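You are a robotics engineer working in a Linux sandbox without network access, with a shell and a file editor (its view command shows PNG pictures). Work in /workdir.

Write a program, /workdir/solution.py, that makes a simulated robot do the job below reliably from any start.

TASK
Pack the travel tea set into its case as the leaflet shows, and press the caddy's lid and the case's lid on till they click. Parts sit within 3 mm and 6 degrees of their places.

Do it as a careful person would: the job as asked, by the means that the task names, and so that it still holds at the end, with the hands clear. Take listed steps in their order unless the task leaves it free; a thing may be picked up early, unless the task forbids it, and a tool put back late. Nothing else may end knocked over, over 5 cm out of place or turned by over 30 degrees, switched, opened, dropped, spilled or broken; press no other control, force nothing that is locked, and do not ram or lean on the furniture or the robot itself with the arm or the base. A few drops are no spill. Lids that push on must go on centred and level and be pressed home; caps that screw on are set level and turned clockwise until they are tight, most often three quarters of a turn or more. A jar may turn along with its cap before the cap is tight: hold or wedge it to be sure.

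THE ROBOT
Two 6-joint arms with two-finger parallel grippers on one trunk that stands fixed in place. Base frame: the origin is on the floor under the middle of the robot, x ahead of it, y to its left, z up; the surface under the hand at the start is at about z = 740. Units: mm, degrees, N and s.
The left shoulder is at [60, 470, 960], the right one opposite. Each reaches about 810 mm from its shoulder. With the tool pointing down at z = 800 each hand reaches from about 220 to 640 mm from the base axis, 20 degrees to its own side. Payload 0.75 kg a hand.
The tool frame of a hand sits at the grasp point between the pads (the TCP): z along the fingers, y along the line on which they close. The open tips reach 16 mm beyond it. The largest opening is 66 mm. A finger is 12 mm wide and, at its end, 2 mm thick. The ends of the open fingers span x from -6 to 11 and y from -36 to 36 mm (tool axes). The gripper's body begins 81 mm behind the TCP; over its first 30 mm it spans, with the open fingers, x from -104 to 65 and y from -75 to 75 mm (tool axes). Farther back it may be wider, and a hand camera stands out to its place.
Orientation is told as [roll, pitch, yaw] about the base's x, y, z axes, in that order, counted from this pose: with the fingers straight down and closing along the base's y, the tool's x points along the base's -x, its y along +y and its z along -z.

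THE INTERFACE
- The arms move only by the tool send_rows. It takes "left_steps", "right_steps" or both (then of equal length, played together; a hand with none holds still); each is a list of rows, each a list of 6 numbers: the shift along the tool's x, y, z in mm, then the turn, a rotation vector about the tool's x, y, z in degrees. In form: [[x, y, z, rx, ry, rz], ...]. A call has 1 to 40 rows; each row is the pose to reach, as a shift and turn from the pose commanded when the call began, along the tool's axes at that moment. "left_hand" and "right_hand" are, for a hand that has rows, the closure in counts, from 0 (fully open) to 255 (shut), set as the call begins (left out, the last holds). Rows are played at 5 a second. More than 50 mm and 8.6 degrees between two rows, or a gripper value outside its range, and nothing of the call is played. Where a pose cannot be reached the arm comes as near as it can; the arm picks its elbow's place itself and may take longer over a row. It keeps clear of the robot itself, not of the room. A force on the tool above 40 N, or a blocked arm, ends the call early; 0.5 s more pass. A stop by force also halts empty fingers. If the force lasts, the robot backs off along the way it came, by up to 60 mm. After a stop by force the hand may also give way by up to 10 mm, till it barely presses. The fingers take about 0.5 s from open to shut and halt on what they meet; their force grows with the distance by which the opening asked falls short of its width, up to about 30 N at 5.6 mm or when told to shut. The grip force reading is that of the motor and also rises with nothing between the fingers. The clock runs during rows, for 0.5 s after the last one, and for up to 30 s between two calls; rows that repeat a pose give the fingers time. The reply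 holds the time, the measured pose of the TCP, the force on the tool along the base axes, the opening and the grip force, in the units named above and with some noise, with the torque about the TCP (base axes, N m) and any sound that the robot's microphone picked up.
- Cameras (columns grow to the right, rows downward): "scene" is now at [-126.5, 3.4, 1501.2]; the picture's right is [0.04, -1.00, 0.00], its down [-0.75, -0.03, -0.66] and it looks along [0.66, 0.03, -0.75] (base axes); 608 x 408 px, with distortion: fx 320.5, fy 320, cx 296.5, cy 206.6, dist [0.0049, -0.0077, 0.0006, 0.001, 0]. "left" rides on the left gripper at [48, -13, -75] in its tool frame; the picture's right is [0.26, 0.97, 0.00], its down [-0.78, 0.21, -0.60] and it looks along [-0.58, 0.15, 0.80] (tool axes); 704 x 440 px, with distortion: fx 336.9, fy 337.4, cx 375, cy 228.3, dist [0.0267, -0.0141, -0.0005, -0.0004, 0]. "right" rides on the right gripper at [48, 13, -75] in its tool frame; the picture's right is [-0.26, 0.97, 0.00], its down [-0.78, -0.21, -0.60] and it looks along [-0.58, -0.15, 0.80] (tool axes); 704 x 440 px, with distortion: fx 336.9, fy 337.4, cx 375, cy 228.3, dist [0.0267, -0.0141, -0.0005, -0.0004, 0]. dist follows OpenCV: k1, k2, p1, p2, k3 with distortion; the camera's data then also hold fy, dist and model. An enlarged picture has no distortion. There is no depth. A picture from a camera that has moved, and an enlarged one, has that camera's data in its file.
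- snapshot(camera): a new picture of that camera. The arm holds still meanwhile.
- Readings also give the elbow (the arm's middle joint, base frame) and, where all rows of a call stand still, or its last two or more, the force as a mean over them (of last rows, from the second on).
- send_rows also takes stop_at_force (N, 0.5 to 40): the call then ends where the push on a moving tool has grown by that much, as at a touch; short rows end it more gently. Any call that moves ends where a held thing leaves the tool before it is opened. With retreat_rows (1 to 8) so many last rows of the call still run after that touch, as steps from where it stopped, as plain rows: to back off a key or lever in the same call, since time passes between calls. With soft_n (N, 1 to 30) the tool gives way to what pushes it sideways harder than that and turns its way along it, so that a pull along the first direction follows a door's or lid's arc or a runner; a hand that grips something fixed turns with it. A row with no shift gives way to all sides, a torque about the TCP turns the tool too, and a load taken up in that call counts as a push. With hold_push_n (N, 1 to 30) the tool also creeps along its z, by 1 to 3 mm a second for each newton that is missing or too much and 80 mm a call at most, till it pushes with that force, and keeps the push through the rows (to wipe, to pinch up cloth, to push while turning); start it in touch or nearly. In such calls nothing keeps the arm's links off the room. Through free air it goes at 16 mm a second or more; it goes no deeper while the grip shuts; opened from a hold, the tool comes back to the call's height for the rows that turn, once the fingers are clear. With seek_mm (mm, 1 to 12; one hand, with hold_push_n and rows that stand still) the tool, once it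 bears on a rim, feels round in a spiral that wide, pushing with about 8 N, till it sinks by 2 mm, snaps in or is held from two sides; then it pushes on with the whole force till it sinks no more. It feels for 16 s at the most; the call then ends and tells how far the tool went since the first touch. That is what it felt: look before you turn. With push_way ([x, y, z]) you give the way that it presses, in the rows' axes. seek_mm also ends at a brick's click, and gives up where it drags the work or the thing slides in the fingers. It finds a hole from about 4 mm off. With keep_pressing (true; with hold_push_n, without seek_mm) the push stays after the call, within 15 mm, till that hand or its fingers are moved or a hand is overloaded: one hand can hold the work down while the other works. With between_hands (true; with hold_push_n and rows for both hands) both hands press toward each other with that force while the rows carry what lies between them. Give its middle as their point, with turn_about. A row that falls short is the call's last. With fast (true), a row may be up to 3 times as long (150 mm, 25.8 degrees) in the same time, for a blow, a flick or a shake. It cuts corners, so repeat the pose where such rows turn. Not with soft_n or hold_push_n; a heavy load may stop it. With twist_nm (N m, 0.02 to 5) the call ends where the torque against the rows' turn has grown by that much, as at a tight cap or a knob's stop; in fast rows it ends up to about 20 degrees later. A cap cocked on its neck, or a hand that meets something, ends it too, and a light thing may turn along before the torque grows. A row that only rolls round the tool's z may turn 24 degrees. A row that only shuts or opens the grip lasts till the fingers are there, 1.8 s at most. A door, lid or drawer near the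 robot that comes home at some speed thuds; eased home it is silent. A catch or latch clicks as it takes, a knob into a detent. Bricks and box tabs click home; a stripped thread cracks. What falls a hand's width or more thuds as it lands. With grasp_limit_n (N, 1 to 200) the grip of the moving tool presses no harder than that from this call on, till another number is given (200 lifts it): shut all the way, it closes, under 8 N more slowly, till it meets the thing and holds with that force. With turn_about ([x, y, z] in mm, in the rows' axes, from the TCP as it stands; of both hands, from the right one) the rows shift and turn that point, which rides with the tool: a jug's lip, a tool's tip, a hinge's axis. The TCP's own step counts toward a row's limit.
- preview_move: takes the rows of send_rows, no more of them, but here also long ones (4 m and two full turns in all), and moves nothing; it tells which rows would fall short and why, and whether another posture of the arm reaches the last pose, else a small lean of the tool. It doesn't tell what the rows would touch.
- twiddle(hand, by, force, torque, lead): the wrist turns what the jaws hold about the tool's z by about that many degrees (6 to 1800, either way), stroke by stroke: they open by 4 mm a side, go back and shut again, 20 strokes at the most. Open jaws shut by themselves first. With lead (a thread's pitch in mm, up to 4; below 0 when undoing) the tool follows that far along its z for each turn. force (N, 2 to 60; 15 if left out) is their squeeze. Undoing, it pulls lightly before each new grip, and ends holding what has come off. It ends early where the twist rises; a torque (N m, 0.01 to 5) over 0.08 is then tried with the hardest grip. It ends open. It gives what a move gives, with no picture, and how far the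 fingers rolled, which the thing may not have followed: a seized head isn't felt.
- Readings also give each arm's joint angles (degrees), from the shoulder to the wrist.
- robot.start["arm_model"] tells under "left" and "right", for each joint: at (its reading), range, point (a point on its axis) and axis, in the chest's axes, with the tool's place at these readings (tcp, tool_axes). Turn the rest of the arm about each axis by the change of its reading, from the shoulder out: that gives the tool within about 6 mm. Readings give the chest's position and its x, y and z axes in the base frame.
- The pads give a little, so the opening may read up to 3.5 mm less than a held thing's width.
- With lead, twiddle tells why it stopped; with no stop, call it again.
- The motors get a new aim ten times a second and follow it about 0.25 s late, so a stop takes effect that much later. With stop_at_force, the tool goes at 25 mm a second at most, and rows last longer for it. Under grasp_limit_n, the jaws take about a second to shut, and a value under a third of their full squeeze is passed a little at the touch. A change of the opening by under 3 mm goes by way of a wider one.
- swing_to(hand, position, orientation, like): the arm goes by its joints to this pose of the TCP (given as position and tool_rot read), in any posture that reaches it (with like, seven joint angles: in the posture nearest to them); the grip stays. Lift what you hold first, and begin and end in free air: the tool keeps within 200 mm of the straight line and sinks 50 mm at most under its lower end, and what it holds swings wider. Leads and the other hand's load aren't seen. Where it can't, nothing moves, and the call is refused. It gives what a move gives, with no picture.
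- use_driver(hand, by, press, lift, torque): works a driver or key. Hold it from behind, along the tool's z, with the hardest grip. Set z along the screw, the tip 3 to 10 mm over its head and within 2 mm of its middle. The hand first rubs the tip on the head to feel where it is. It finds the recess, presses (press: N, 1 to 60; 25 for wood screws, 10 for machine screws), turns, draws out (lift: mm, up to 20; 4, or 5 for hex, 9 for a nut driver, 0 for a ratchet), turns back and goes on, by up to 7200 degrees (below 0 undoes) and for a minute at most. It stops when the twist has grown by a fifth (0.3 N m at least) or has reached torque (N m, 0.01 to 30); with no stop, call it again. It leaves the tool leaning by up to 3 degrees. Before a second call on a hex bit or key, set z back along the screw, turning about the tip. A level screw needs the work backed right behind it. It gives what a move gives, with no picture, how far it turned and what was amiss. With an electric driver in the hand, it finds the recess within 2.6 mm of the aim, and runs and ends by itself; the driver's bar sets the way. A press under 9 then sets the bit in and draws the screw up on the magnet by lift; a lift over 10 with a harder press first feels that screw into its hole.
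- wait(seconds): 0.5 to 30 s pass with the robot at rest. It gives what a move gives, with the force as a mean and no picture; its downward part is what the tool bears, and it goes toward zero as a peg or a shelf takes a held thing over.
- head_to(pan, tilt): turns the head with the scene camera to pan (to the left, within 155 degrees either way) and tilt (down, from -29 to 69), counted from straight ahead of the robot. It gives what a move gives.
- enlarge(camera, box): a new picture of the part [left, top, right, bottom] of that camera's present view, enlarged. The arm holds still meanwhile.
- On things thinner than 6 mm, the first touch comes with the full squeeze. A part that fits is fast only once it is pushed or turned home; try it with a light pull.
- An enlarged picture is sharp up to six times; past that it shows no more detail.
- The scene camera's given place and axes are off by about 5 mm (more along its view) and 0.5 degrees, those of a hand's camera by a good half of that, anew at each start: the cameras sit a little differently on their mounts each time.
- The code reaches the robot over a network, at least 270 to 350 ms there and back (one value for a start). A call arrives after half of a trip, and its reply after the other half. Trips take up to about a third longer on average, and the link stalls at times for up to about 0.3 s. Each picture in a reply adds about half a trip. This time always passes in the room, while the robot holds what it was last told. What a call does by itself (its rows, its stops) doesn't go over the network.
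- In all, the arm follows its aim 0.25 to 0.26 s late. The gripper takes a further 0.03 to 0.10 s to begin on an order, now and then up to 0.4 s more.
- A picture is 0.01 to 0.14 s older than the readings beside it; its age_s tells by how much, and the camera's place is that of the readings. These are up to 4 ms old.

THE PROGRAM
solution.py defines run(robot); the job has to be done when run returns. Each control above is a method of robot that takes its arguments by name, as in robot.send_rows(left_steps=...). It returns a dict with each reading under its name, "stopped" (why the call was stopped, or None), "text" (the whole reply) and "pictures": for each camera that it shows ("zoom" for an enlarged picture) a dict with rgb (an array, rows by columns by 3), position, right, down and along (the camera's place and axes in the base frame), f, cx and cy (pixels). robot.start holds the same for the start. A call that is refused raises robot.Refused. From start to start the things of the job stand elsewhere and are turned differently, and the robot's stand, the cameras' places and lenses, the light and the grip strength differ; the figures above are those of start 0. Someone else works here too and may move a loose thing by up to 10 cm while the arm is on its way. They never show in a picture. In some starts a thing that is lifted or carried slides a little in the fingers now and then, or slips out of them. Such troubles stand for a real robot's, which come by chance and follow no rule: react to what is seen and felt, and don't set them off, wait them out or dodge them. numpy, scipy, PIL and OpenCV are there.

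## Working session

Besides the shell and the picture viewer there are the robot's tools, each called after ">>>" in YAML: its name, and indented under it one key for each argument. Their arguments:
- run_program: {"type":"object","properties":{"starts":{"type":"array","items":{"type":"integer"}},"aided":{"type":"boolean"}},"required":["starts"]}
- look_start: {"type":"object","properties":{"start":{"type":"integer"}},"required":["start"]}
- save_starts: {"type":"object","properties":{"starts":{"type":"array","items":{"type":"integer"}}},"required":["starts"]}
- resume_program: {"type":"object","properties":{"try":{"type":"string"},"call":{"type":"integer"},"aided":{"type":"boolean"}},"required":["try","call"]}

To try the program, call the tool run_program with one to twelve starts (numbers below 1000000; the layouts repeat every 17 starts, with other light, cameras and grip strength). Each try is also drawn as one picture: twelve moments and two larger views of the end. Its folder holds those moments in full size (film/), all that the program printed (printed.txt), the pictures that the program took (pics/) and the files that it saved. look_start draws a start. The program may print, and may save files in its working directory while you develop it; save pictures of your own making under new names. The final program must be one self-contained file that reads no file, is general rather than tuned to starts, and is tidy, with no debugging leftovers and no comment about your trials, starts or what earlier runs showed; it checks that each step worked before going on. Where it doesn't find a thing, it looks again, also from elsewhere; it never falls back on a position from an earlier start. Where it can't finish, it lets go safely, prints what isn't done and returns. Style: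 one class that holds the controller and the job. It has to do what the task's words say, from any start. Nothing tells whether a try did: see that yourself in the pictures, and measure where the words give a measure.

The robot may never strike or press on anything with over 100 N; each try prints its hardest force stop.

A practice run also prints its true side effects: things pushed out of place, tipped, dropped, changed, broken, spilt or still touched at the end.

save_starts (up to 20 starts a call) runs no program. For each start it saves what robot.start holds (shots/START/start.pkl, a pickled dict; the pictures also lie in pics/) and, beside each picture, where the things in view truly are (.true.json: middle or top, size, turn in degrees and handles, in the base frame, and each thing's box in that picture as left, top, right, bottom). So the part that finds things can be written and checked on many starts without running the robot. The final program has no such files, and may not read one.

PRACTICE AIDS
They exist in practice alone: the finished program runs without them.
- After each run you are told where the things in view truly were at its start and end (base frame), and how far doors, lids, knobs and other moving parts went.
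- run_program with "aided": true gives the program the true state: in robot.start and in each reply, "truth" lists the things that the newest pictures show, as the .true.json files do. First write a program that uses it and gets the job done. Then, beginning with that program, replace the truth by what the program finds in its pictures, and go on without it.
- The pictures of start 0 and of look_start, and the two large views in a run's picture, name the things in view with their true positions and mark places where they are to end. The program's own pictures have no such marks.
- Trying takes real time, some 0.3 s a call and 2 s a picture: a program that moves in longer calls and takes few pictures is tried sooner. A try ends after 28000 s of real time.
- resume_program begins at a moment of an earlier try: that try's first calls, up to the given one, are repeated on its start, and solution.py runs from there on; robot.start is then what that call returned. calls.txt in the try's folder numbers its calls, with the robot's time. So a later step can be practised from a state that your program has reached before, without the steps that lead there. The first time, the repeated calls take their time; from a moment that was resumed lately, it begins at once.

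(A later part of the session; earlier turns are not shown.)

```bash
cd /workdir && cat p4_vision.py p5_world.py
```

```text
# ---------------------------------------------------------------- pictures

def sample(image, pixels):
    pixels = np.asarray(pixels, np.float32)
    if pixels.ndim == 2:
        return sample(image, pixels[None])[0]
    return cv2.remap(image, pixels, None, cv2.INTER_LINEAR, borderMode=cv2.BORDER_REPLICATE)


class Fit:
    """A thing's pose in a camera's frame, what the picture tells of it, and how well it matches."""

    def __init__(self, frame, information, score, seen):
        self.frame, self.information, self.score, self.seen = frame, information, score, seen


class Picture:
    """One picture, with the pose of its camera (x right, y down, z along the view)."""
    STRIDE = 0.5   # pixels between samples across an edge

    def __init__(self, data):
        self.rgb = np.asarray(data['rgb'])
        self.size = np.array(self.rgb.shape[1::-1])
        self.focal = np.array([data['f'], data.get('fy', data['f'])], float)
        self.centre = np.array([data['cx'], data['cy']], float)
        self.lens = np.asarray(data.get('dist', np.zeros(5)), float)
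        axes = np.array([data['right'], data['down'], data['along']], float).T
        self.camera = pose(data['position'], Rotation.from_matrix(axes).as_matrix())
        self.smooth = cv2.GaussianBlur(self.rgb.astype(np.float32), (0, 0), 0.7)
        self.screens = []   # (shape, pose in the camera's frame) of what may hide other things

    def pixels(self, points):
        flat = np.clip(points[..., :2] / np.maximum(points[..., 2:], 1e-3), -1.6, 1.6)
        x, y = flat[..., 0], flat[..., 1]
        k1, k2, p1, p2, k3 = self.lens
        r2 = x * x + y * y
        gain = 1 + r2 * (k1 + r2 * (k2 + r2 * k3))
        bent = np.stack([x * gain + 2 * p1 * x * y + p2 * (r2 + 2 * x * x),
                         y * gain + 2 * p2 * x * y + p1 * (r2 + 2 * y * y)], axis=-1)
        return bent * self.focal + self.centre

    def holds(self, pixels, border=3):
        return np.all((pixels > border) & (pixels < self.size - 1 - border), axis=-1)

    def visible_edges(self, shape, frame):
        eye = inverse(frame)[:3, 3]
        edges = shape.edges(eye)
        points = apply(frame, edges[:, :3]) + self.outward(edges, frame) * edges[:, 9:10]
        keep = self.holds(self.pixels(points)) & (points[:, 2] > 10)
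        if not shape.hollow:
            keep[keep] = ~shape.hides(apply(inverse(frame), points[keep]), eye)
        for other, where in self.screens:
            back = inverse(where)
            keep[keep] = ~other.hides(apply(back, points[keep]), back[:3, 3], start=0.0)
        return edges[keep]

    @staticmethod
    def outward(edges, frame):
        way = unit(np.cross(edges[:, 3:6] @ frame[:3, :3].T, apply(frame, edges[:, :3])))
        return way * np.sign(np.sum(way * (edges[:, 6:9] @ frame[:3, :3].T), axis=1))[:, None]

    def trace(self, edges, frame):
        """Pixels and outward normals of edge points, and how a twist moves them along these."""
        out = self.outward(edges, frame)
        points = apply(frame, edges[:, :3]) + out * edges[:, 9:10]
        pixels = self.pixels(points)
        slopes = np.stack([self.pixels(points + 0.1 * axis) - pixels for axis in np.eye(3)], axis=-1) / 0.1
        tangent = unit(np.einsum('nij,nj->ni', slopes, edges[:, 3:6] @ frame[:3, :3].T))
        normals = np.c_[-tangent[:, 1], tangent[:, 0]]
        normals *= np.sign(np.einsum('ni,nij,nj->n', normals, slopes, out))[:, None]
        pull = np.einsum('ni,nij->nj', normals, slopes)
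        return pixels, normals, np.c_[pull, np.cross(points - frame[:3, 3], pull) * RAD]

    def responses(self, edges, pixels, normals, reach):
        """Contrast across each edge, at offsets of up to reach pixels: from 0 (none) toward 1."""
        count = int(np.ceil(reach / self.STRIDE))
        offsets = np.arange(-count - 2, count + 3) * self.STRIDE
        spots = pixels[:, None] + offsets[:, None] * normals[:, None]
        tangents = np.c_[-normals[:, 1], normals[:, 0]][:, None]
        colour = sum(sample(self.smooth, spots + side * tangents) for side in (-1.5, 0, 1.5)) / 3
        change = colour[:, 4:] - colour[:, :-4]
        light = change.mean(axis=2)
        tint = norm(change - light[..., None])
        signed = np.where(edges[:, 10:] == 0, np.abs(light), np.maximum(light * edges[:, 10:], -0.3 * light * edges[:, 10:]))
        contrast = np.hypot(signed, tint) / (colour.mean(axis=(1, 2))[:, None] + 40)
        return offsets[2:-2], contrast / (contrast + 0.06) * self.holds(spots[:, 2:-2], 1)

    def ridges(self, edges, pixels, normals, reach):
        """The responses where they peak, and the exact offsets of these peaks."""
        offsets, response = self.responses(edges, pixels, normals, reach + self.STRIDE)
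        before, here, after = response[:, :-2], response[:, 1:-1], response[:, 2:]
        peak = (here >= before) & (here > after)
        exact = offsets[1:-1] + self.STRIDE * np.clip(0.5 * (before - after) / (before - 2 * here + after - 1e-9), -1, 1)
        return exact, here * peak

    def guess(self, shape, frame, doubt, tries=1500, best=3):
        """Poses within the doubt (a covariance) whose edges fall on those of the picture."""
        edges = self.visible_edges(shape, frame)
        if len(edges) < 12:
            return []
        pixels, normals, slopes = self.trace(edges, frame)
        random = np.random.default_rng(0)
        root = np.linalg.cholesky(doubt)
        width = np.sqrt(np.mean((slopes @ root) ** 2) * 6)
        exact, strength = self.ridges(edges, pixels, normals, min(3.5 * width, 45) + 3)
        half, rows = exact.shape[1] // 2, np.arange(len(edges))
        draws = random.normal(size=(tries, 6)) * 1.2
        for blur in np.geomspace(max(width / 3, 1.5), 1.0, 4):
            span = np.arange(-int(4 * blur), int(4 * blur) + 1)
            near = np.max([np.roll(strength, k, axis=1) * np.exp(-0.5 * (k * self.STRIDE / blur) ** 2) for k in span], axis=0)
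            columns = np.clip(np.rint(draws @ (slopes @ root).T / self.STRIDE).astype(int) + half, 0, 2 * half)
            merit = near[rows, columns].mean(axis=1) - 0.004 * np.sum(draws ** 2, axis=1)
            leaders = draws[np.argsort(-merit)[:tries // 15]]
            local = np.linalg.inv(np.eye(6) + (slopes @ root).T @ (slopes @ root) / len(edges) / (0.4 * blur) ** 2)
            draws = np.vstack([leaders, np.repeat(leaders, 14, axis=0)
                               + random.normal(size=(14 * len(leaders), 6)) @ np.linalg.cholesky(local).T * 0.6])
        kept = []
        for twist in leaders @ root.T:
            if len(kept) < best and all(np.std(slopes @ (twist - other)) > 1.5 for other in kept):
                kept.append(twist)
        return [nudged(frame, twist) for twist in kept]

    def refine(self, shape, frame, expected, doubt, blurs=(3, 2.2, 1.5, 1.2, 1, 1)):
        """Pulls the edges onto those of the picture, held toward the expected pose by its doubt."""
        prior = np.linalg.inv(doubt)
        for step, blur in enumerate(blurs):
            if step % 3 == 0:
                edges = self.visible_edges(shape, frame)
                if len(edges) < 12:
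                    return None
            pixels, normals, slopes = self.trace(edges, frame)
            exact, strength = self.ridges(edges, pixels, normals, 2.5 * blur)
            merit = strength ** 2 * np.exp(-0.5 * (exact / (1.3 * blur)) ** 2)
            pick = np.arange(len(edges)), merit.argmax(axis=1)
            miss, found = exact[pick], strength[pick]
            twist = np.zeros(6)
            for _ in range(3):
                weight = found ** 2 / (1 + ((miss - slopes @ twist) / (0.6 * blur)) ** 2) ** 2
                information = slopes.T @ (slopes * weight[:, None]) * 1.5
                twist = np.linalg.solve(information + prior, slopes.T @ (miss * weight) * 1.5 + prior @ gap(frame, expected))
            frame = nudged(frame, twist)
        score = np.mean(found * np.exp(-0.5 * ((miss - slopes @ twist) / 0.9) ** 2))
        return Fit(frame, information, score, len(edges))

    def fit(self, shape, expected, doubt, start=None):
        """The best match of a shape near the expected pose (in the camera's frame), or None."""
        starts = self.guess(shape, expected, doubt) if start is None else self.guess(shape, *start)
        fits = [self.refine(shape, frame, expected, doubt) for frame in starts]

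        def merit(fit):
            off = gap(expected, fit.frame)
            return fit.score - 0.003 * off @ np.linalg.solve(doubt, off)
        return max(filter(None, fits), key=merit, default=None)



def stitched(tiles):
    """One picture from enlarged parts of a view."""
    parts = [Picture(tile) for tile in tiles]
    focal = parts[0].focal[0]
    low = np.min([-part.centre / part.focal for part in parts], axis=0) * focal
    high = np.max([(part.size - part.centre) / part.focal for part in parts], axis=0) * focal
    width, height = (high - low).astype(int)
    rgb = np.zeros((height, width, 3), np.uint8)
    for part in parts:
        scale = focal / part.focal
        cv2.warpAffine(part.rgb, np.c_[np.diag(scale), -low - scale * part.centre], (width, height), rgb,
                       cv2.INTER_LINEAR, cv2.BORDER_TRANSPARENT)
    return Picture(dict(tiles[0], rgb=rgb, cx=-low[0], cy=-low[1]))


Sighting = namedtuple('Sighting', 'merit kind pose seen')   # its pose in the base's frame and in the camera's


class Overview:
    """A picture of the table, searched in the base frame."""

    def __init__(self, picture, camera_pose):
        self.picture, self.camera_pose, self.back = picture, camera_pose, inverse(camera_pose)
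        grid = level_grid(TABLE, 8)[7:-10, 20:-8].reshape(-1, 3)
        self.table = np.median(self.shades(grid[self.holds(grid)]), axis=0)

    def holds(self, points):
        seen = apply(self.back, points)
        return self.picture.holds(self.picture.pixels(seen)) & (seen[..., 2] > 10)

    def shades(self, points):
        """Colours as logarithms: red against green, blue against green, and green."""
        colour = np.log(sample(self.picture.smooth, self.picture.pixels(apply(self.back, points))) + 5)
        return colour @ np.array([[1, 0, 0], [-1, -1, 1], [0, 1, 0]])

    def oddness(self, kind, where):
        """How far the colour at this pose is from that of the kind, in leeways."""
        spots, shade, leeway = COLOURS[kind]
        return norm((np.median(self.shades(apply(where, spots)), axis=0) - self.table - shade) / leeway)

    def bare(self, grid):
        """At which of these points the table shows."""
        return self.holds(grid) & (norm((self.shades(grid) - self.table) / (0.09, 0.09, 0.8)) < 1)

    def candidates(self, kind, level):
        """Poses, best first, at which the picture has edges like the upper ones of the kind."""
        shape = SHAPES[kind]
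        edges = shape.fixed_edges[np.abs(shape.fixed_edges[:, 2] - shape.fixed_edges[0, 2]) < 2]
        pitch = 2 if shape.radius < 60 else 4
        grid = level_grid(level + edges[0, 2], pitch)
        along_x, along_y = np.gradient(cv2.GaussianBlur(self.shades(grid), (0, 0), 0.6), axis=(0, 1))
        power = np.sum((along_x + 1j * along_y) ** 2, axis=2) * self.holds(grid)
        field = power / (np.abs(power) + 0.002)
        half = int(shape.radius / pitch) + 2
        yaws = np.arange(0, shape.period, 150 * pitch / shape.radius) if shape.period else [0]
        scores = []
        for yaw in yaws:
            points, outward = [part @ rot(Z * yaw)[:2].T for part in (edges[:, :3], edges[:, 6:9])]
            cells = np.rint((points + outward * edges[:, 9:10]) / pitch).astype(int) + half
            kernel = np.zeros((2 * half + 1, 2 * half + 1), complex)
            np.add.at(kernel, tuple(cells.T), (outward @ [1, 1j]) ** 2 / len(edges))
            scores.append(correlate(field, kernel, 'same', 'fft').real)
        best = np.max(scores, axis=0)
        peaks = np.argwhere((best == cv2.dilate(best, np.ones((7, 7)))) & (best > 0.1))
        return [upright(*grid[i, j, :2], level, yaws[np.argmax([score[i, j] for score in scores])])
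                for i, j in sorted(peaks, key=lambda peak: -best[tuple(peak)])[:150]]

    def sightings(self, kind, count, level=TABLE):
        """Where things of a kind seem to stand."""
        found = []
        doubt = both(self.back) @ spread((4, 4, 6), (2, 2, 4)) @ both(self.back).T
        for where in [where for where in self.candidates(kind, level) if self.oddness(kind, where) < 3.5][:count + 3]:
            fit = self.picture.fit(SHAPES[kind], self.back @ where, doubt)
            if fit:
                where = self.camera_pose @ fit.frame
                merit = fit.score - 0.06 * self.oddness(kind, where) ** 2
                eye, ray = self.camera_pose[:3, 3], where[:3, 3] - self.camera_pose[:3, 3]
                found.append(Sighting(merit, kind, upright(*eye + ray * (level - eye[2]) / ray[2], yaw_of(where)), fit.frame))
        return found

# ---------------------------------------------------------------- what is where

class Belief:
    """A Kalman filter over all that is known only roughly: arms, cameras and things."""

    def __init__(self):
        self.members, self.covariance = [], np.zeros((0, 0))

    def enrol(self, member, doubt):
        first = len(self.covariance)
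        self.members.append(member)
        self.covariance = block_diag(self.covariance, doubt)
        return slice(first, len(self.covariance))

    def doubt(self, slopes):
        return slopes @ self.covariance @ slopes.T

    def learn(self, slopes, information, pull):
        """Takes in a measured twist; pull is the information times what was measured."""
        gain = self.covariance @ slopes.T @ np.linalg.inv(np.eye(len(slopes)) + information @ self.doubt(slopes))
        change = gain @ pull
        self.covariance -= gain @ information @ slopes @ self.covariance
        self.covariance = (self.covariance + self.covariance.T) / 2
        for member in self.members:
            member.correct(change[member.slots])


class Frame:
    """A pose in the belief, which rides on a parent or stands in the base frame."""

    def __init__(self, belief, local, doubt, parent=None):
        self.belief, self.local, self.parent = belief, local, parent
        self.slots = belief.enrol(self, doubt)

    @property
    def pose(self):
        return self.parent.pose @ self.local if self.parent else self.local

    @property
    def place(self):
        return self.pose[:3, 3]

    def correct(self, change):
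        self.local = nudged(self.local, change)

    def slopes(self):
        """How the pose, as a twist, depends on the belief's unknowns."""
        outer = self.parent.pose[:3, :3] if self.parent else np.eye(3)
        result = np.zeros((6, len(self.belief.covariance)))
        result[:, self.slots] = both(outer)
        return result + lever(outer @ self.local[:3, 3]) @ self.parent.slopes() if self.parent else result

    def seen_from(self, other):
        """The pose in another's frame, and its slopes."""
        if other is None:
            return self.pose, self.slopes()
        outer, inner = other.pose, self.pose
        return inverse(outer) @ inner, both(outer).T @ (self.slopes() - lever(inner[:3, 3] - outer[:3, 3]) @ other.slopes())

    def ride_on(self, parent):
        self.local, slopes = self.seen_from(parent)
        self.parent = parent
        change = np.eye(len(self.belief.covariance))
        change[self.slots] = slopes
        self.belief.covariance = change @ self.belief.covariance @ change.T

    def loosen(self, doubt):
        self.belief.covariance[self.slots, self.slots] += doubt

    def reset(self, local, doubt, parent=None):
        self.local, self.parent = local, parent
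        self.belief.covariance[self.slots] = self.belief.covariance[:, self.slots] = 0
        self.loosen(doubt)


class Thing(Frame):
    """A part of the set. It has no parent while it stands on the table, and lies far off till it is found."""

    def __init__(self, belief, kind):
        super().__init__(belief, pose((-5000, 0, 0)), spread(1, 1))
        self.kind, self.shape, self.lost = kind, SHAPES[kind], True

    @property
    def top(self):
        return self.place[2] + self.shape.height

    def distance(self, points):
        return self.shape.distance(apply(inverse(upright(*self.place, yaw_of(self.pose))), points))

    def room(self, points):
        """The least distance from these points to the thing's side or top."""
        return np.maximum(self.distance(points), points[:, 2] - self.top).min()


# ---------------------------------------------------------------- arms

DOWN = np.diag([-1.0, 1.0, -1.0])   # the tool's axes with the fingers straight down


class Arm:
    """An arm's geometry, the error of its readings, and the friction of its joints."""
    UPPER, FOREARM, HAND = np.array([60.0, 0, 300]), 300.0, 199.7
    FLANGE = np.array([[0, 0, 1], [0, 1, 0], [-1, 0, 0]], float)
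    TIPS = pose((4, 0, 16))   # the frame that is steered, the "tool", lies between the fingertips
    STRETCH = 596             # the farthest that the wrist goes from the shoulder
    STIFFNESS = np.array([0.75, 4.6, 4.0, 0.18, 0.65, 0.18])   # N m a degree
    LOWEST, HIGHEST = np.array([-100, -60, 28, -90, 15, -155]), np.array([100, 69, 165, 90, 120, 155])

    def __init__(self, belief, side, start):
        self.belief, self.side = belief, side
        self.sign = 1 if side == 'left' else -1
        self.shoulder = np.array([60.0, 470 * self.sign, 960])
        self.senses = np.array([-self.sign, 1, 1, -self.sign, 1, -self.sign])
        self.errors = np.zeros(15)   # of the joints' zeros, their sag under weight, the shoulder's place
        self.slots = belief.enrol(self, np.diag(np.r_[[2.0] * 6, 0.01, 1, 2, 0.01, 6, 0.01, [3] * 3] ** 2))
        self.tool = Frame(belief, self.TIPS, spread(3, 2), self)
        self.told_mount = inverse(self.reading(start)) @ Picture(start['pictures'][side]).camera
        self.camera = Frame(belief, inverse(self.TIPS) @ self.told_mount, spread(3, 0.35), self.tool)
        self.lead = np.zeros((2, 6))   # friction beyond the model, going backward and forward
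        self.commanded = self.reading(start)
        self.joints = self.solve(self.commanded)
        self.opening = start[side + '_gripper_width']
        self.load = self.grip = self.origin = None   # what it holds, how, and where that stood
        self.borne = 0.0               # the weight that hangs on the tool

    def reading(self, reply):
        turn = Rotation.from_euler('xyz', reply[self.side + '_tool_rot'], degrees=True)
        return pose(reply[self.side + '_position'], turn.as_matrix() @ DOWN)

    def note(self, reply):
        """Takes in the readings of a reply; the pose and the joints are each rounded, so both are used."""
        joints = np.delete(reply[self.side + '_joint angles'], 2)
        tool, turning = self.turning(joints)
        weighted = turning.T / [0.08, 0.08, 0.08, 0.04, 0.04, 0.04] / 0.06
        self.joints = joints + np.linalg.solve(weighted @ turning + np.eye(6) / 0.04 ** 2, weighted @ gap(tool, self.reading(reply)))
        self.opening = reply[self.side + '_gripper_width']

    def chain(self, joints):
        """The tool's pose at these joint angles, and a point on and the axis of each joint."""
        angles = joints * self.senses
        waist = rot(Z * angles[0])
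        upper = waist @ rot(Y * angles[1])
        fore = upper @ rot(Y * (angles[2] - 90))
        rolled = fore @ rot(X * angles[3])
        bent = rolled @ rot(Y * angles[4])
        elbow = self.shoulder + upper @ self.UPPER
        wrist = elbow + fore[:, 0] * self.FOREARM
        axes = np.array([Z, waist[:, 1], waist[:, 1], fore[:, 0], rolled[:, 1], bent[:, 0]]) * self.senses[:, None]
        return (pose(wrist + bent[:, 0] * self.HAND, bent @ rot(X * angles[5]) @ self.FLANGE),
                np.array([self.shoulder, self.shoulder, elbow, wrist, wrist, wrist]), axes)

    def turning(self, joints):
        """The pose at these joint angles, and its twist for a degree of each."""
        tool, points, axes = self.chain(joints)
        return tool, np.c_[np.cross(axes, tool[:3, 3] - points) * RAD, axes].T

    def solve(self, tool):
        """The joint angles for a pose of the tool; out of reach, the arm is stretched toward it."""
        wrist = tool[:3, 3] - self.HAND * tool[:3, 2] - self.shoulder
        upper, crook = norm(self.UPPER), np.arctan2(self.UPPER[0], self.UPPER[2])
        bend = np.arccos(np.clip((wrist @ wrist - upper ** 2 - self.FOREARM ** 2) / (2 * upper * self.FOREARM), -1, 1))
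        rise = np.arctan2(wrist[2], norm(wrist[:2])) + np.arctan2(self.FOREARM * np.sin(bend), upper + self.FOREARM * np.cos(bend))
        first = np.array([np.arctan2(wrist[1], wrist[0]), np.pi / 2 - crook - rise, bend + crook]) / RAD
        rest = (rot(Z * first[0]) @ rot(Y * (first[1] + first[2] - 90))).T @ tool[:3, :3] @ self.FLANGE.T
        last = [np.arctan2(rest[1, 0], -rest[2, 0]), np.arccos(np.clip(rest[0, 0], -1, 1)), np.arctan2(rest[0, 1], rest[0, 2])]
        return np.r_[first, np.array(last) / RAD] * self.senses

    def weight(self, joints):
        """How hard the arm's weight turns each joint, about 1 at the stretched shoulder."""
        tool, points, axes = self.chain(joints)
        elbow, wrist = points[2:4]
        masses = [(0.4 * self.shoulder + 0.6 * elbow, 1.0, 2), ((elbow + wrist) / 2, 0.9, 3), (wrist + 90 * tool[:3, 2], 1.0, 6)]
        return -sum(mass * np.cross(axes, spot - points)[:, 2] * (np.arange(6) < borne) for spot, mass, borne in masses) / 1000

    def true_joints(self, joints):
        return joints + self.errors[:6] + self.errors[6:12] * self.weight(joints)

    @property
    def pose(self):
        return shifted(self.chain(self.true_joints(self.joints))[0], self.errors[12:])

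    def slopes(self):
        turning = self.turning(self.true_joints(self.joints))[1]
        result = np.zeros((6, len(self.belief.covariance)))
        result[:, self.slots] = np.c_[turning, turning * self.weight(self.joints), np.eye(6, 3)]
        return result

    def correct(self, change):
        self.errors += change

    def joints_for(self, tool):
        """What the joints read when the tool truly stands at this pose."""
        joints = self.solve(self.flange_for(tool)) - self.errors[:6]
        return joints - self.errors[6:12] * self.weight(joints)

    def flange_for(self, tool):
        return shifted(tool @ inverse(self.tool.local), -self.errors[12:])

    def stretch(self, tool):
        return norm(apply(self.flange_for(tool), -Z * self.HAND) - self.shoulder)

    def eased(self, tool):
        """The pose, leaning toward the shoulder as far as it takes to reach it."""
        axis = unit(np.cross(Z, self.shoulder - tool[:3, 3]))
        for _ in range(25):
            excess = max(self.stretch(tool) - self.STRETCH, 3 * min(self.joints_for(tool)[1] - self.HIGHEST[1], 2))
            if excess < 0:
                break
            tool = nudged(tool, np.r_[0, 0, 0, axis * min(excess / 3.5 + 0.02, 3)])
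        return tool

    def reaches(self, tool):
        joints = self.joints_for(tool)
        return self.stretch(tool) < self.STRETCH and np.all((joints > self.LOWEST) & (joints < self.HIGHEST))

    def between(self, start, goal, count):
        """Poses along a straight line, on which the wrist rolls the way that its range allows."""
        def parts(tool):
            axis = np.cross(tool[:3, 2], Z)
            tilt = unit(axis) * np.arcsin(min(norm(axis), 1)) / RAD
            ahead = np.arctan2(*(tool[:3, 3] - self.shoulder)[1::-1]) / RAD
            return np.r_[tool[:3, 3], tilt, ahead + wrapped(yaw_of(rot(-tilt) @ tool[:3, :3] @ DOWN) - ahead)]
        first, last = parts(start), parts(goal)
        count = max(count, int(norm(last[3:] - first[3:]) / 6.5) + 1)
        return [pose(row[:3], rot(row[3:6]) @ rot(Z * row[6]) @ DOWN) for row in np.linspace(first, last, count + 1)[1:]]

    def order_for(self, joints, ways, force=(0, 0, 0)):
        """The pose to command so that the joints, moving these ways (-1 to 1), rest here under a force."""
        load = abs(self.weight(joints)[1])
        tool, turning = self.turning(joints)
        torques = force @ (lever(tool[:3, :3] @ self.TIPS[:3, 3]) @ turning)[:3] / RAD / 1000
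        sag = np.array([0, 0.2 + 1.3 * load, 0.38, 0, 0.05, 0]) + torques / self.STIFFNESS
        friction = np.array([0.15, 0.45 + 0.7 * load, 0.35, 0.12, 0.17, 0.15])
        behind, ahead = self.lead + np.array([-friction, friction])
        return self.chain(joints - sag + (ahead + behind) / 2 + ways * (ahead - behind) / 2)[0]
```

```bash
cd /workdir && sed -n 1,330p p6_job.py
```

```text
# ---------------------------------------------------------------- grips and steps

FULL_OPENING = 66.0

# The spot on a part where the fingers bear (they close along its y), how far the tips reach below
# that, how thick the part is there, and how wide the fingers stand before and after they hold it.
Grip = namedtuple('Grip', 'spot depth width before after')


def grips(height, *rest, offset=0):
    return [Grip(upright(0, y, height), *rest) for y in sorted({offset, -offset})]


def web_grips():
    """The case is taken by the foam between two of its wells."""
    for (*first, near, _), (*second, far, _) in permutations(WELLS.values(), 2):
        way = np.subtract(second, first)
        width = norm(way) - near - far
        if width < 45:
            spot = upright(*first + unit(way) * (near + width / 2), FOAM_TOP - 4, np.arctan2(way[1], way[0]) / RAD - 90)
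            yield Grip(spot, 5, width, width + 16, width + 14)


GRIPS = {
    'case': list(web_grips()),
    'pitcher': grips(52, 7, 2.5, 18, 9, offset=34.8),
    'teapot': grips(44, 3, 3.5, 13, 9, offset=35.2),
    'strainer': grips(29, 4, 7.3, 20, 12, offset=28.9),
    'teapot lid': grips(24, 4, 15, 36, 26),
    'cup': grips(29, 4, 52, 66, 59),
    'caddy': grips(44, 5, 44, 62, 50),
    'caddy lid': grips(10, 5, 46, 62, 54),
    'scoop': grips(15, 3.5, 2.5, 13, 8, offset=9.75),
    'persimmon': grips(12, 3, 38, 56, 43),
    'case lid': grips(86, 7, 16, 44, 36),
}
WEIGHTS = {'case': 3.0, 'case lid': 5.0}            # N that the arm bears; the other parts hardly count
SKEWS = {'case': 10, 'case lid': 13, 'scoop': 13}   # how far askew the fingers may take these, to reach them

# Where a part goes, the height of its foot in the case, how far above that seat it first meets
# what takes it in, and how far above the seat it is let go.
Step = namedtuple('Step', 'kind place foot entry drop')
PLACES = {**{name: well[:2] for name, well in WELLS.items()}, 'slot': SLOT[:2], 'top': (0, 0)}
LEAFLET = [
    Step('pitcher', 'pot', 8, 30, 0.5),
    Step('teapot', 'pot', 27, 36, 0.5),
    Step('strainer', 'pot', 38, 29, 10),
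    Step('teapot lid', 'pot', 62, 10, 0.5),
    *[Step('cup', well, 14.5 + 9.7 * layer, 23.5, 1.5) for layer in range(3) for well in ('cups 1', 'cups 2')],
    Step('caddy', 'caddy', 8, 30, 0.5),
    Step('caddy lid', 'caddy', 59, 7, 0),
    Step('scoop', 'slot', 31, 7, 0.5),
    Step('persimmon', 'persimmon', 24, 14, 6.5),
    Step('case lid', 'top', 30, 8, 0),
]

# How a part is handled: hold is the tool's pose in the part's frame, and turn is the part's turn,
# which does not show on it, against the place where it goes.
Plan = namedtuple('Plan', 'cost arm grip lean hold turn')


class Setback(Exception):
    """Something went amiss; the step is begun again after a fresh look."""


def paced(start, orders):
    """The same poses, with more between those that lie too far apart for one row."""
    result = []
    for order in orders:
        twist = gap(start, order)
        count = int(max(norm(twist[:3]) / 49, norm(twist[3:]) / 8.4)) + 1
        result += [nudged(start, twist * (k + 1) / count) for k in range(count)]
        start = order
    return result


def backed_off(tool, up, back):
    """The tool raised, and drawn back toward its camera's side, from where it sees the spot below."""
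    return shifted(tool, Z * up + unit(tool[:3, 0] * [1, 1, 0]) * back)


# ---------------------------------------------------------------- the job

class Packer:
    """Drives the robot through the job."""
    HOME = np.array([365.0, 10.0])   # where both hands reach all over the case from above
    PARKING = np.array([340.0, 450.0, 1070.0])
    LOOKOUTS = [(380, 330, 900), (350, 120, 900), (260, 480, 930), (260, 100, 930), (470, 420, 930), (470, 180, 930)]
    MAP_PITCH = 5

    def __init__(self, robot):
        self.robot, self.belief = robot, Belief()
        self.arms = [Arm(self.belief, side, robot.start) for side in ('left', 'right')]
        self.head = Frame(self.belief, pose(), spread(6, 0.6))
        self.case = Thing(self.belief, 'case')
        self.things = [self.case] + [Thing(self.belief, step.kind) for step in LEAFLET]
        self.stacks = {place: [] for place in PLACES}
        self.bare = self.back = None   # the chart of the table
        self.clicks = 0

    def report(self, *words):
        print(*words)

    # ------------------------------------------------------------ the job, step by step

    def run(self):
        steps = list(LEAFLET)
        try:
            self.persist(self.get_ready)
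            while steps:
                self.persist(self.pack, steps[0])
                if steps[0].kind in ('caddy lid', 'case lid'):
                    self.persist(self.press_home, steps[0])
                self.report('packed:', steps.pop(0).kind)
        except Setback as setback:
            self.report(f'giving up ({setback}); not done:', ', '.join(step.kind for step in steps))
        finally:
            self.clear_hands()

    def persist(self, action, *arguments, tries=5):
        for attempt in range(tries):
            try:
                if attempt:
                    self.clear_hands()
                    self.survey()
                return action(*arguments)
            except (Setback, self.robot.Refused) as setback:
                self.report('setback:', setback)
                last = setback
        raise Setback(last)

    def get_ready(self):
        """Finds all the things, and learns from them how each arm's readings err."""
        for arm in self.arms:
            self.match(Picture(self.robot.start['pictures'][arm.side]), arm.camera, arm.tool, fingers(arm.opening))
            self.swing(arm, self.PARKING * [1, arm.sign, 1])
        self.call('head_to', pan=0, tilt=52)
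        self.survey()
        for arm in self.arms:
            for lookout in self.LOOKOUTS[:2]:
                self.look_out(arm, lookout)

    def pack(self, step):
        self.bring_case()
        loose = [thing for thing in self.loose_parts() if thing.kind == step.kind]
        if not loose or self.case.lost:
            raise Setback(f'the {"case" if loose else step.kind} is not to be seen')
        part = min(loose, key=lambda thing: norm(thing.place - self.case.place))
        plan = self.plan(part, shifted(self.seat(step), Z * step.drop))
        if plan is None or plan.lean > 20:
            self.set_aside(part)
            plan = self.plan(part, shifted(self.seat(step), Z * step.drop))
        self.pick(part, plan)
        self.insert(part, plan, step)

    def seat(self, step):
        """The pose in which a part belongs: centred on the mouth of the one below it, if there is one."""
        stack = self.stacks[step.place]
        x, y = apply(stack[-1].local, Z * stack[-1].shape.height)[:2] if stack else PLACES[step.place]
        return self.case.pose @ upright(x, y, step.foot)

    def bring_case(self):
        """Clears the way for the case and slides it to where both hands work well."""
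        if self.case.lost or norm(self.case.place[:2] - self.HOME) < 45 and abs(wrapped(yaw_of(self.case.pose) - 90, 180)) < 25:
            return
        routes = [self.route(self.HOME + [0, aside], lateness) for aside in (0, 25) for lateness in (1, 0.4, 2.5, 0.1, 10)]
        route = min(routes, key=lambda route: sum(thing.shape.radius ** 2 for thing in self.in_the_way(route)))
        swept = np.vstack([apply(where, self.case.shape.outline * share) for where in route for share in (0.3, 0.7, 1.1)])
        for thing in self.in_the_way(route):
            self.set_aside(thing, swept)
        plan = self.plan(self.case, route[-1])
        if plan is None:
            return
        arm = plan.arm
        self.grasp(self.case, plan)
        self.move(arm, *[shifted(where @ plan.hold, Z * 2) for where in route[1:]], speed=70, free=False)
        self.move(arm, route[-1] @ plan.hold, speed=40, free=False)
        self.let_go(arm)
        self.case.reset(upright(*self.case.place[:2], TABLE, yaw_of(self.case.pose)), doubt_on_table(4, 3))
        self.inspect(arm, self.case)

    def route(self, end, lateness):
        """Poses that take the case to lie across the robot at the end; it turns early or late on the way."""
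        start, yaw = self.case.place[:2], yaw_of(self.case.pose)
        turn = wrapped(90 - yaw, 180)
        return [upright(*start + (end - start) * share ** max(1, 1 / lateness), TABLE, yaw + turn * share ** max(1, lateness))
                for share in np.linspace(0, 1, 15)]

    def in_the_way(self, route):
        def blocks(thing):
            outline = apply(thing.pose, thing.shape.outline)
            rooms = [self.case.shape.distance(apply(inverse(where), outline)).min() for where in route]
            return min(rooms) < min(20, rooms[0] - 1)
        return sorted(filter(blocks, self.loose_parts()), key=lambda thing: thing.place[0])

    def loose_parts(self):
        return [thing for thing in self.things[1:] if thing.parent is None and not thing.lost]

    def set_aside(self, part, keep_clear=(), dig=True):
        """Moves a part to a free spot within easy reach; first, if need be, what keeps the hand from it."""
        reach = self.plan(part)
        if dig and (reach is None or reach.cost > reach.lean ** 2 / 10 + 200):
            reach = self.plan(part, ignore=self.loose_parts())
            hand = apply(part.pose @ reach.hold, hand_points(reach.grip.before)) if reach else np.zeros((1, 3))
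            for thing in self.loose_parts():
                if thing is not part and thing.room(hand) < 5:
                    self.set_aside(thing, np.vstack([hand, *keep_clear]), dig=False)
        reach = self.plan(part)
        if reach is None:
            raise Setback(f'the {part.kind} is out of reach')
        for spot in self.free_spots(part, reach.arm, keep_clear):
            plan = self.plan(part, spot)
            if plan and plan.cost < reach.cost + 150:
                self.pick(part, plan)
                return self.set_down(plan.arm, spot @ plan.turn)
        raise Setback(f'there is no room for the {part.kind}')

    # ------------------------------------------------------------ handling

    def grasp(self, part, plan):
        """Closes in on a part, looking twice, and shuts the fingers on it."""
        if plan is None:
            raise Setback(f'there is no way to take the {part.kind}')
        arm, grip = plan.arm, plan.grip

        def above(up):
            tool = part.pose @ plan.hold
            return arm.eased(shifted(tool, Z * (part.top - tool[2, 3] + up)))
        self.travel(arm, backed_off(above(55), 0, 30), opening=FULL_OPENING)
        self.inspect(arm, part)
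        self.move(arm, above(12), speed=100)
        self.inspect(arm, part)
        self.move(arm, above(3), speed=40, opening=grip.before)
        self.settle(arm, above(3), 0.7)
        goal = arm.eased(part.pose @ plan.hold)
        self.move(arm, goal, speed=40)
        self.settle(arm, goal, 0.7, tries=2)
        if norm(gap(arm.tool.pose, goal)[:3]) > 3:
            raise Setback(f'the fingers did not get down round the {part.kind}')
        self.set_fingers(arm, 0)
        if not grip.width / 2 < arm.opening < grip.width + 5:
            raise Setback(f'the fingers did not close on the {part.kind}')
        arm.load, arm.grip, arm.origin, arm.borne = part, grip, part.pose, WEIGHTS.get(part.kind, 0.0)
        part.ride_on(arm.tool)
        part.loosen(spread((0.7, 1, 0.7), (3, 2, 1)))

    def pick(self, part, plan):
        self.grasp(part, plan)
        self.move(plan.arm, shifted(plan.arm.tool.pose, Z * 25), speed=60, free=False)
        self.inspect(plan.arm, part)

    def let_go(self, arm):
        """Opens the fingers as far as needed and draws them up and back, to where the camera sees the spot."""
        part, arm.load, arm.borne = arm.load, None, 0.0
        part.ride_on(None)
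        self.send(arm, [arm.order_for(arm.joints, 0)] * 2, arm.grip.after)
        clear = shifted(arm.tool.pose, Z * (part.top + 12 - arm.tool.place[2]))
        self.move(arm, clear, backed_off(clear, 35, 25), speed=80, free=False)
        self.set_fingers(arm, FULL_OPENING)

    def set_down(self, arm, spot):
        part = arm.load
        self.travel(arm, shifted(spot @ inverse(part.local), Z * 20))
        self.inspect(arm, part)
        self.move(arm, shifted(spot @ inverse(part.local), Z * 3), speed=60)
        self.move(arm, shifted(spot @ inverse(part.local), -Z * 0.5), speed=20, free=False)
        self.let_go(arm)
        part.reset(spot, doubt_on_table(3, 4))
        self.inspect(arm, part)

    def insert(self, part, plan, step):
        """Lowers the held part into its seat, lets go, and sees that it sits."""
        arm, stack = plan.arm, self.stacks[step.place]
        guides = [self.case] + stack[-1:]

        def goal(up):
            return shifted(self.seat(step) @ plan.turn @ inverse(part.local), Z * up)
        highest = max(thing.top for thing in self.things if thing.parent is self.case or thing is self.case)
        if part.kind == 'case lid':
            self.travel(arm, backed_off(goal(highest - self.seat(step)[2, 3] + 15), 0, 130))
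            self.inspect(arm, self.case, part)
            self.travel(arm, goal(highest - self.seat(step)[2, 3] + 8))
        else:
            self.travel(arm, backed_off(goal(step.entry + 35), 0, 25))
            self.inspect(arm, *guides, part)
        for nudge in [(0, 0), (0, 0), (0.8, 0), (-0.8, 0), (0, 0.8), (0, -0.8)]:
            self.move(arm, goal(step.entry + 6), speed=80)
            self.align(arm, part, guides)
            self.move(arm, shifted(goal(step.entry + 2), [*nudge, 0]), speed=40)
            self.settle(arm, shifted(goal(step.entry + 2), [*nudge, 0]))
            if self.lower(arm, shifted(goal(0), [*nudge, 0]), step):
                break
        else:
            raise Setback(f'the {part.kind} does not go in')
        self.let_go(arm)
        part.reset(inverse(self.case.pose) @ self.seat(step) @ plan.turn, spread(1.5, 2.5), self.case)
        self.check_seat(arm, part, step)

    def align(self, arm, part, guides):
        if part.kind != 'case lid':
            return self.inspect(arm, part, glimpse=guides)
        other = self.other(arm)
        self.inspect(arm, part)
        self.move(other, upright(self.case.place[0], self.case.place[1] + 290 * other.sign, TABLE + 110, -90 * other.sign) @ pose(rotation=DOWN))
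        self.inspect(other, part, glimpse=[self.case])

    def lower(self, arm, seated, step):
        """Goes down in stages, so that a part that has caught on an edge is not forced."""
        for up in sorted({max(step.entry - depth, step.drop) for depth in (6, 15, 40)}, reverse=True):
            goal = shifted(seated, Z * up)
            self.move(arm, goal, speed=30, free=False)
            self.report('  lower', up, gap(goal, arm.tool.pose))
            if arm.tool.place[2] - goal[2, 3] > 3.5:
                return False
        return True

    def check_seat(self, arm, part, step):
        try:
            self.inspect(arm, part, glimpse=[self.case])
            off = gap(self.seat(step), part.pose)
            self.report('  seated', off, tilt_of(part.pose))
            if norm(off[:2]) > 3 or abs(off[2]) > 3 or tilt_of(part.pose) > 5:
                raise Setback(f'the {part.kind} does not sit right')
        except Setback:
            part.ride_on(None)
            raise
        self.stacks[step.place].append(part)

    def press_home(self, step):
```

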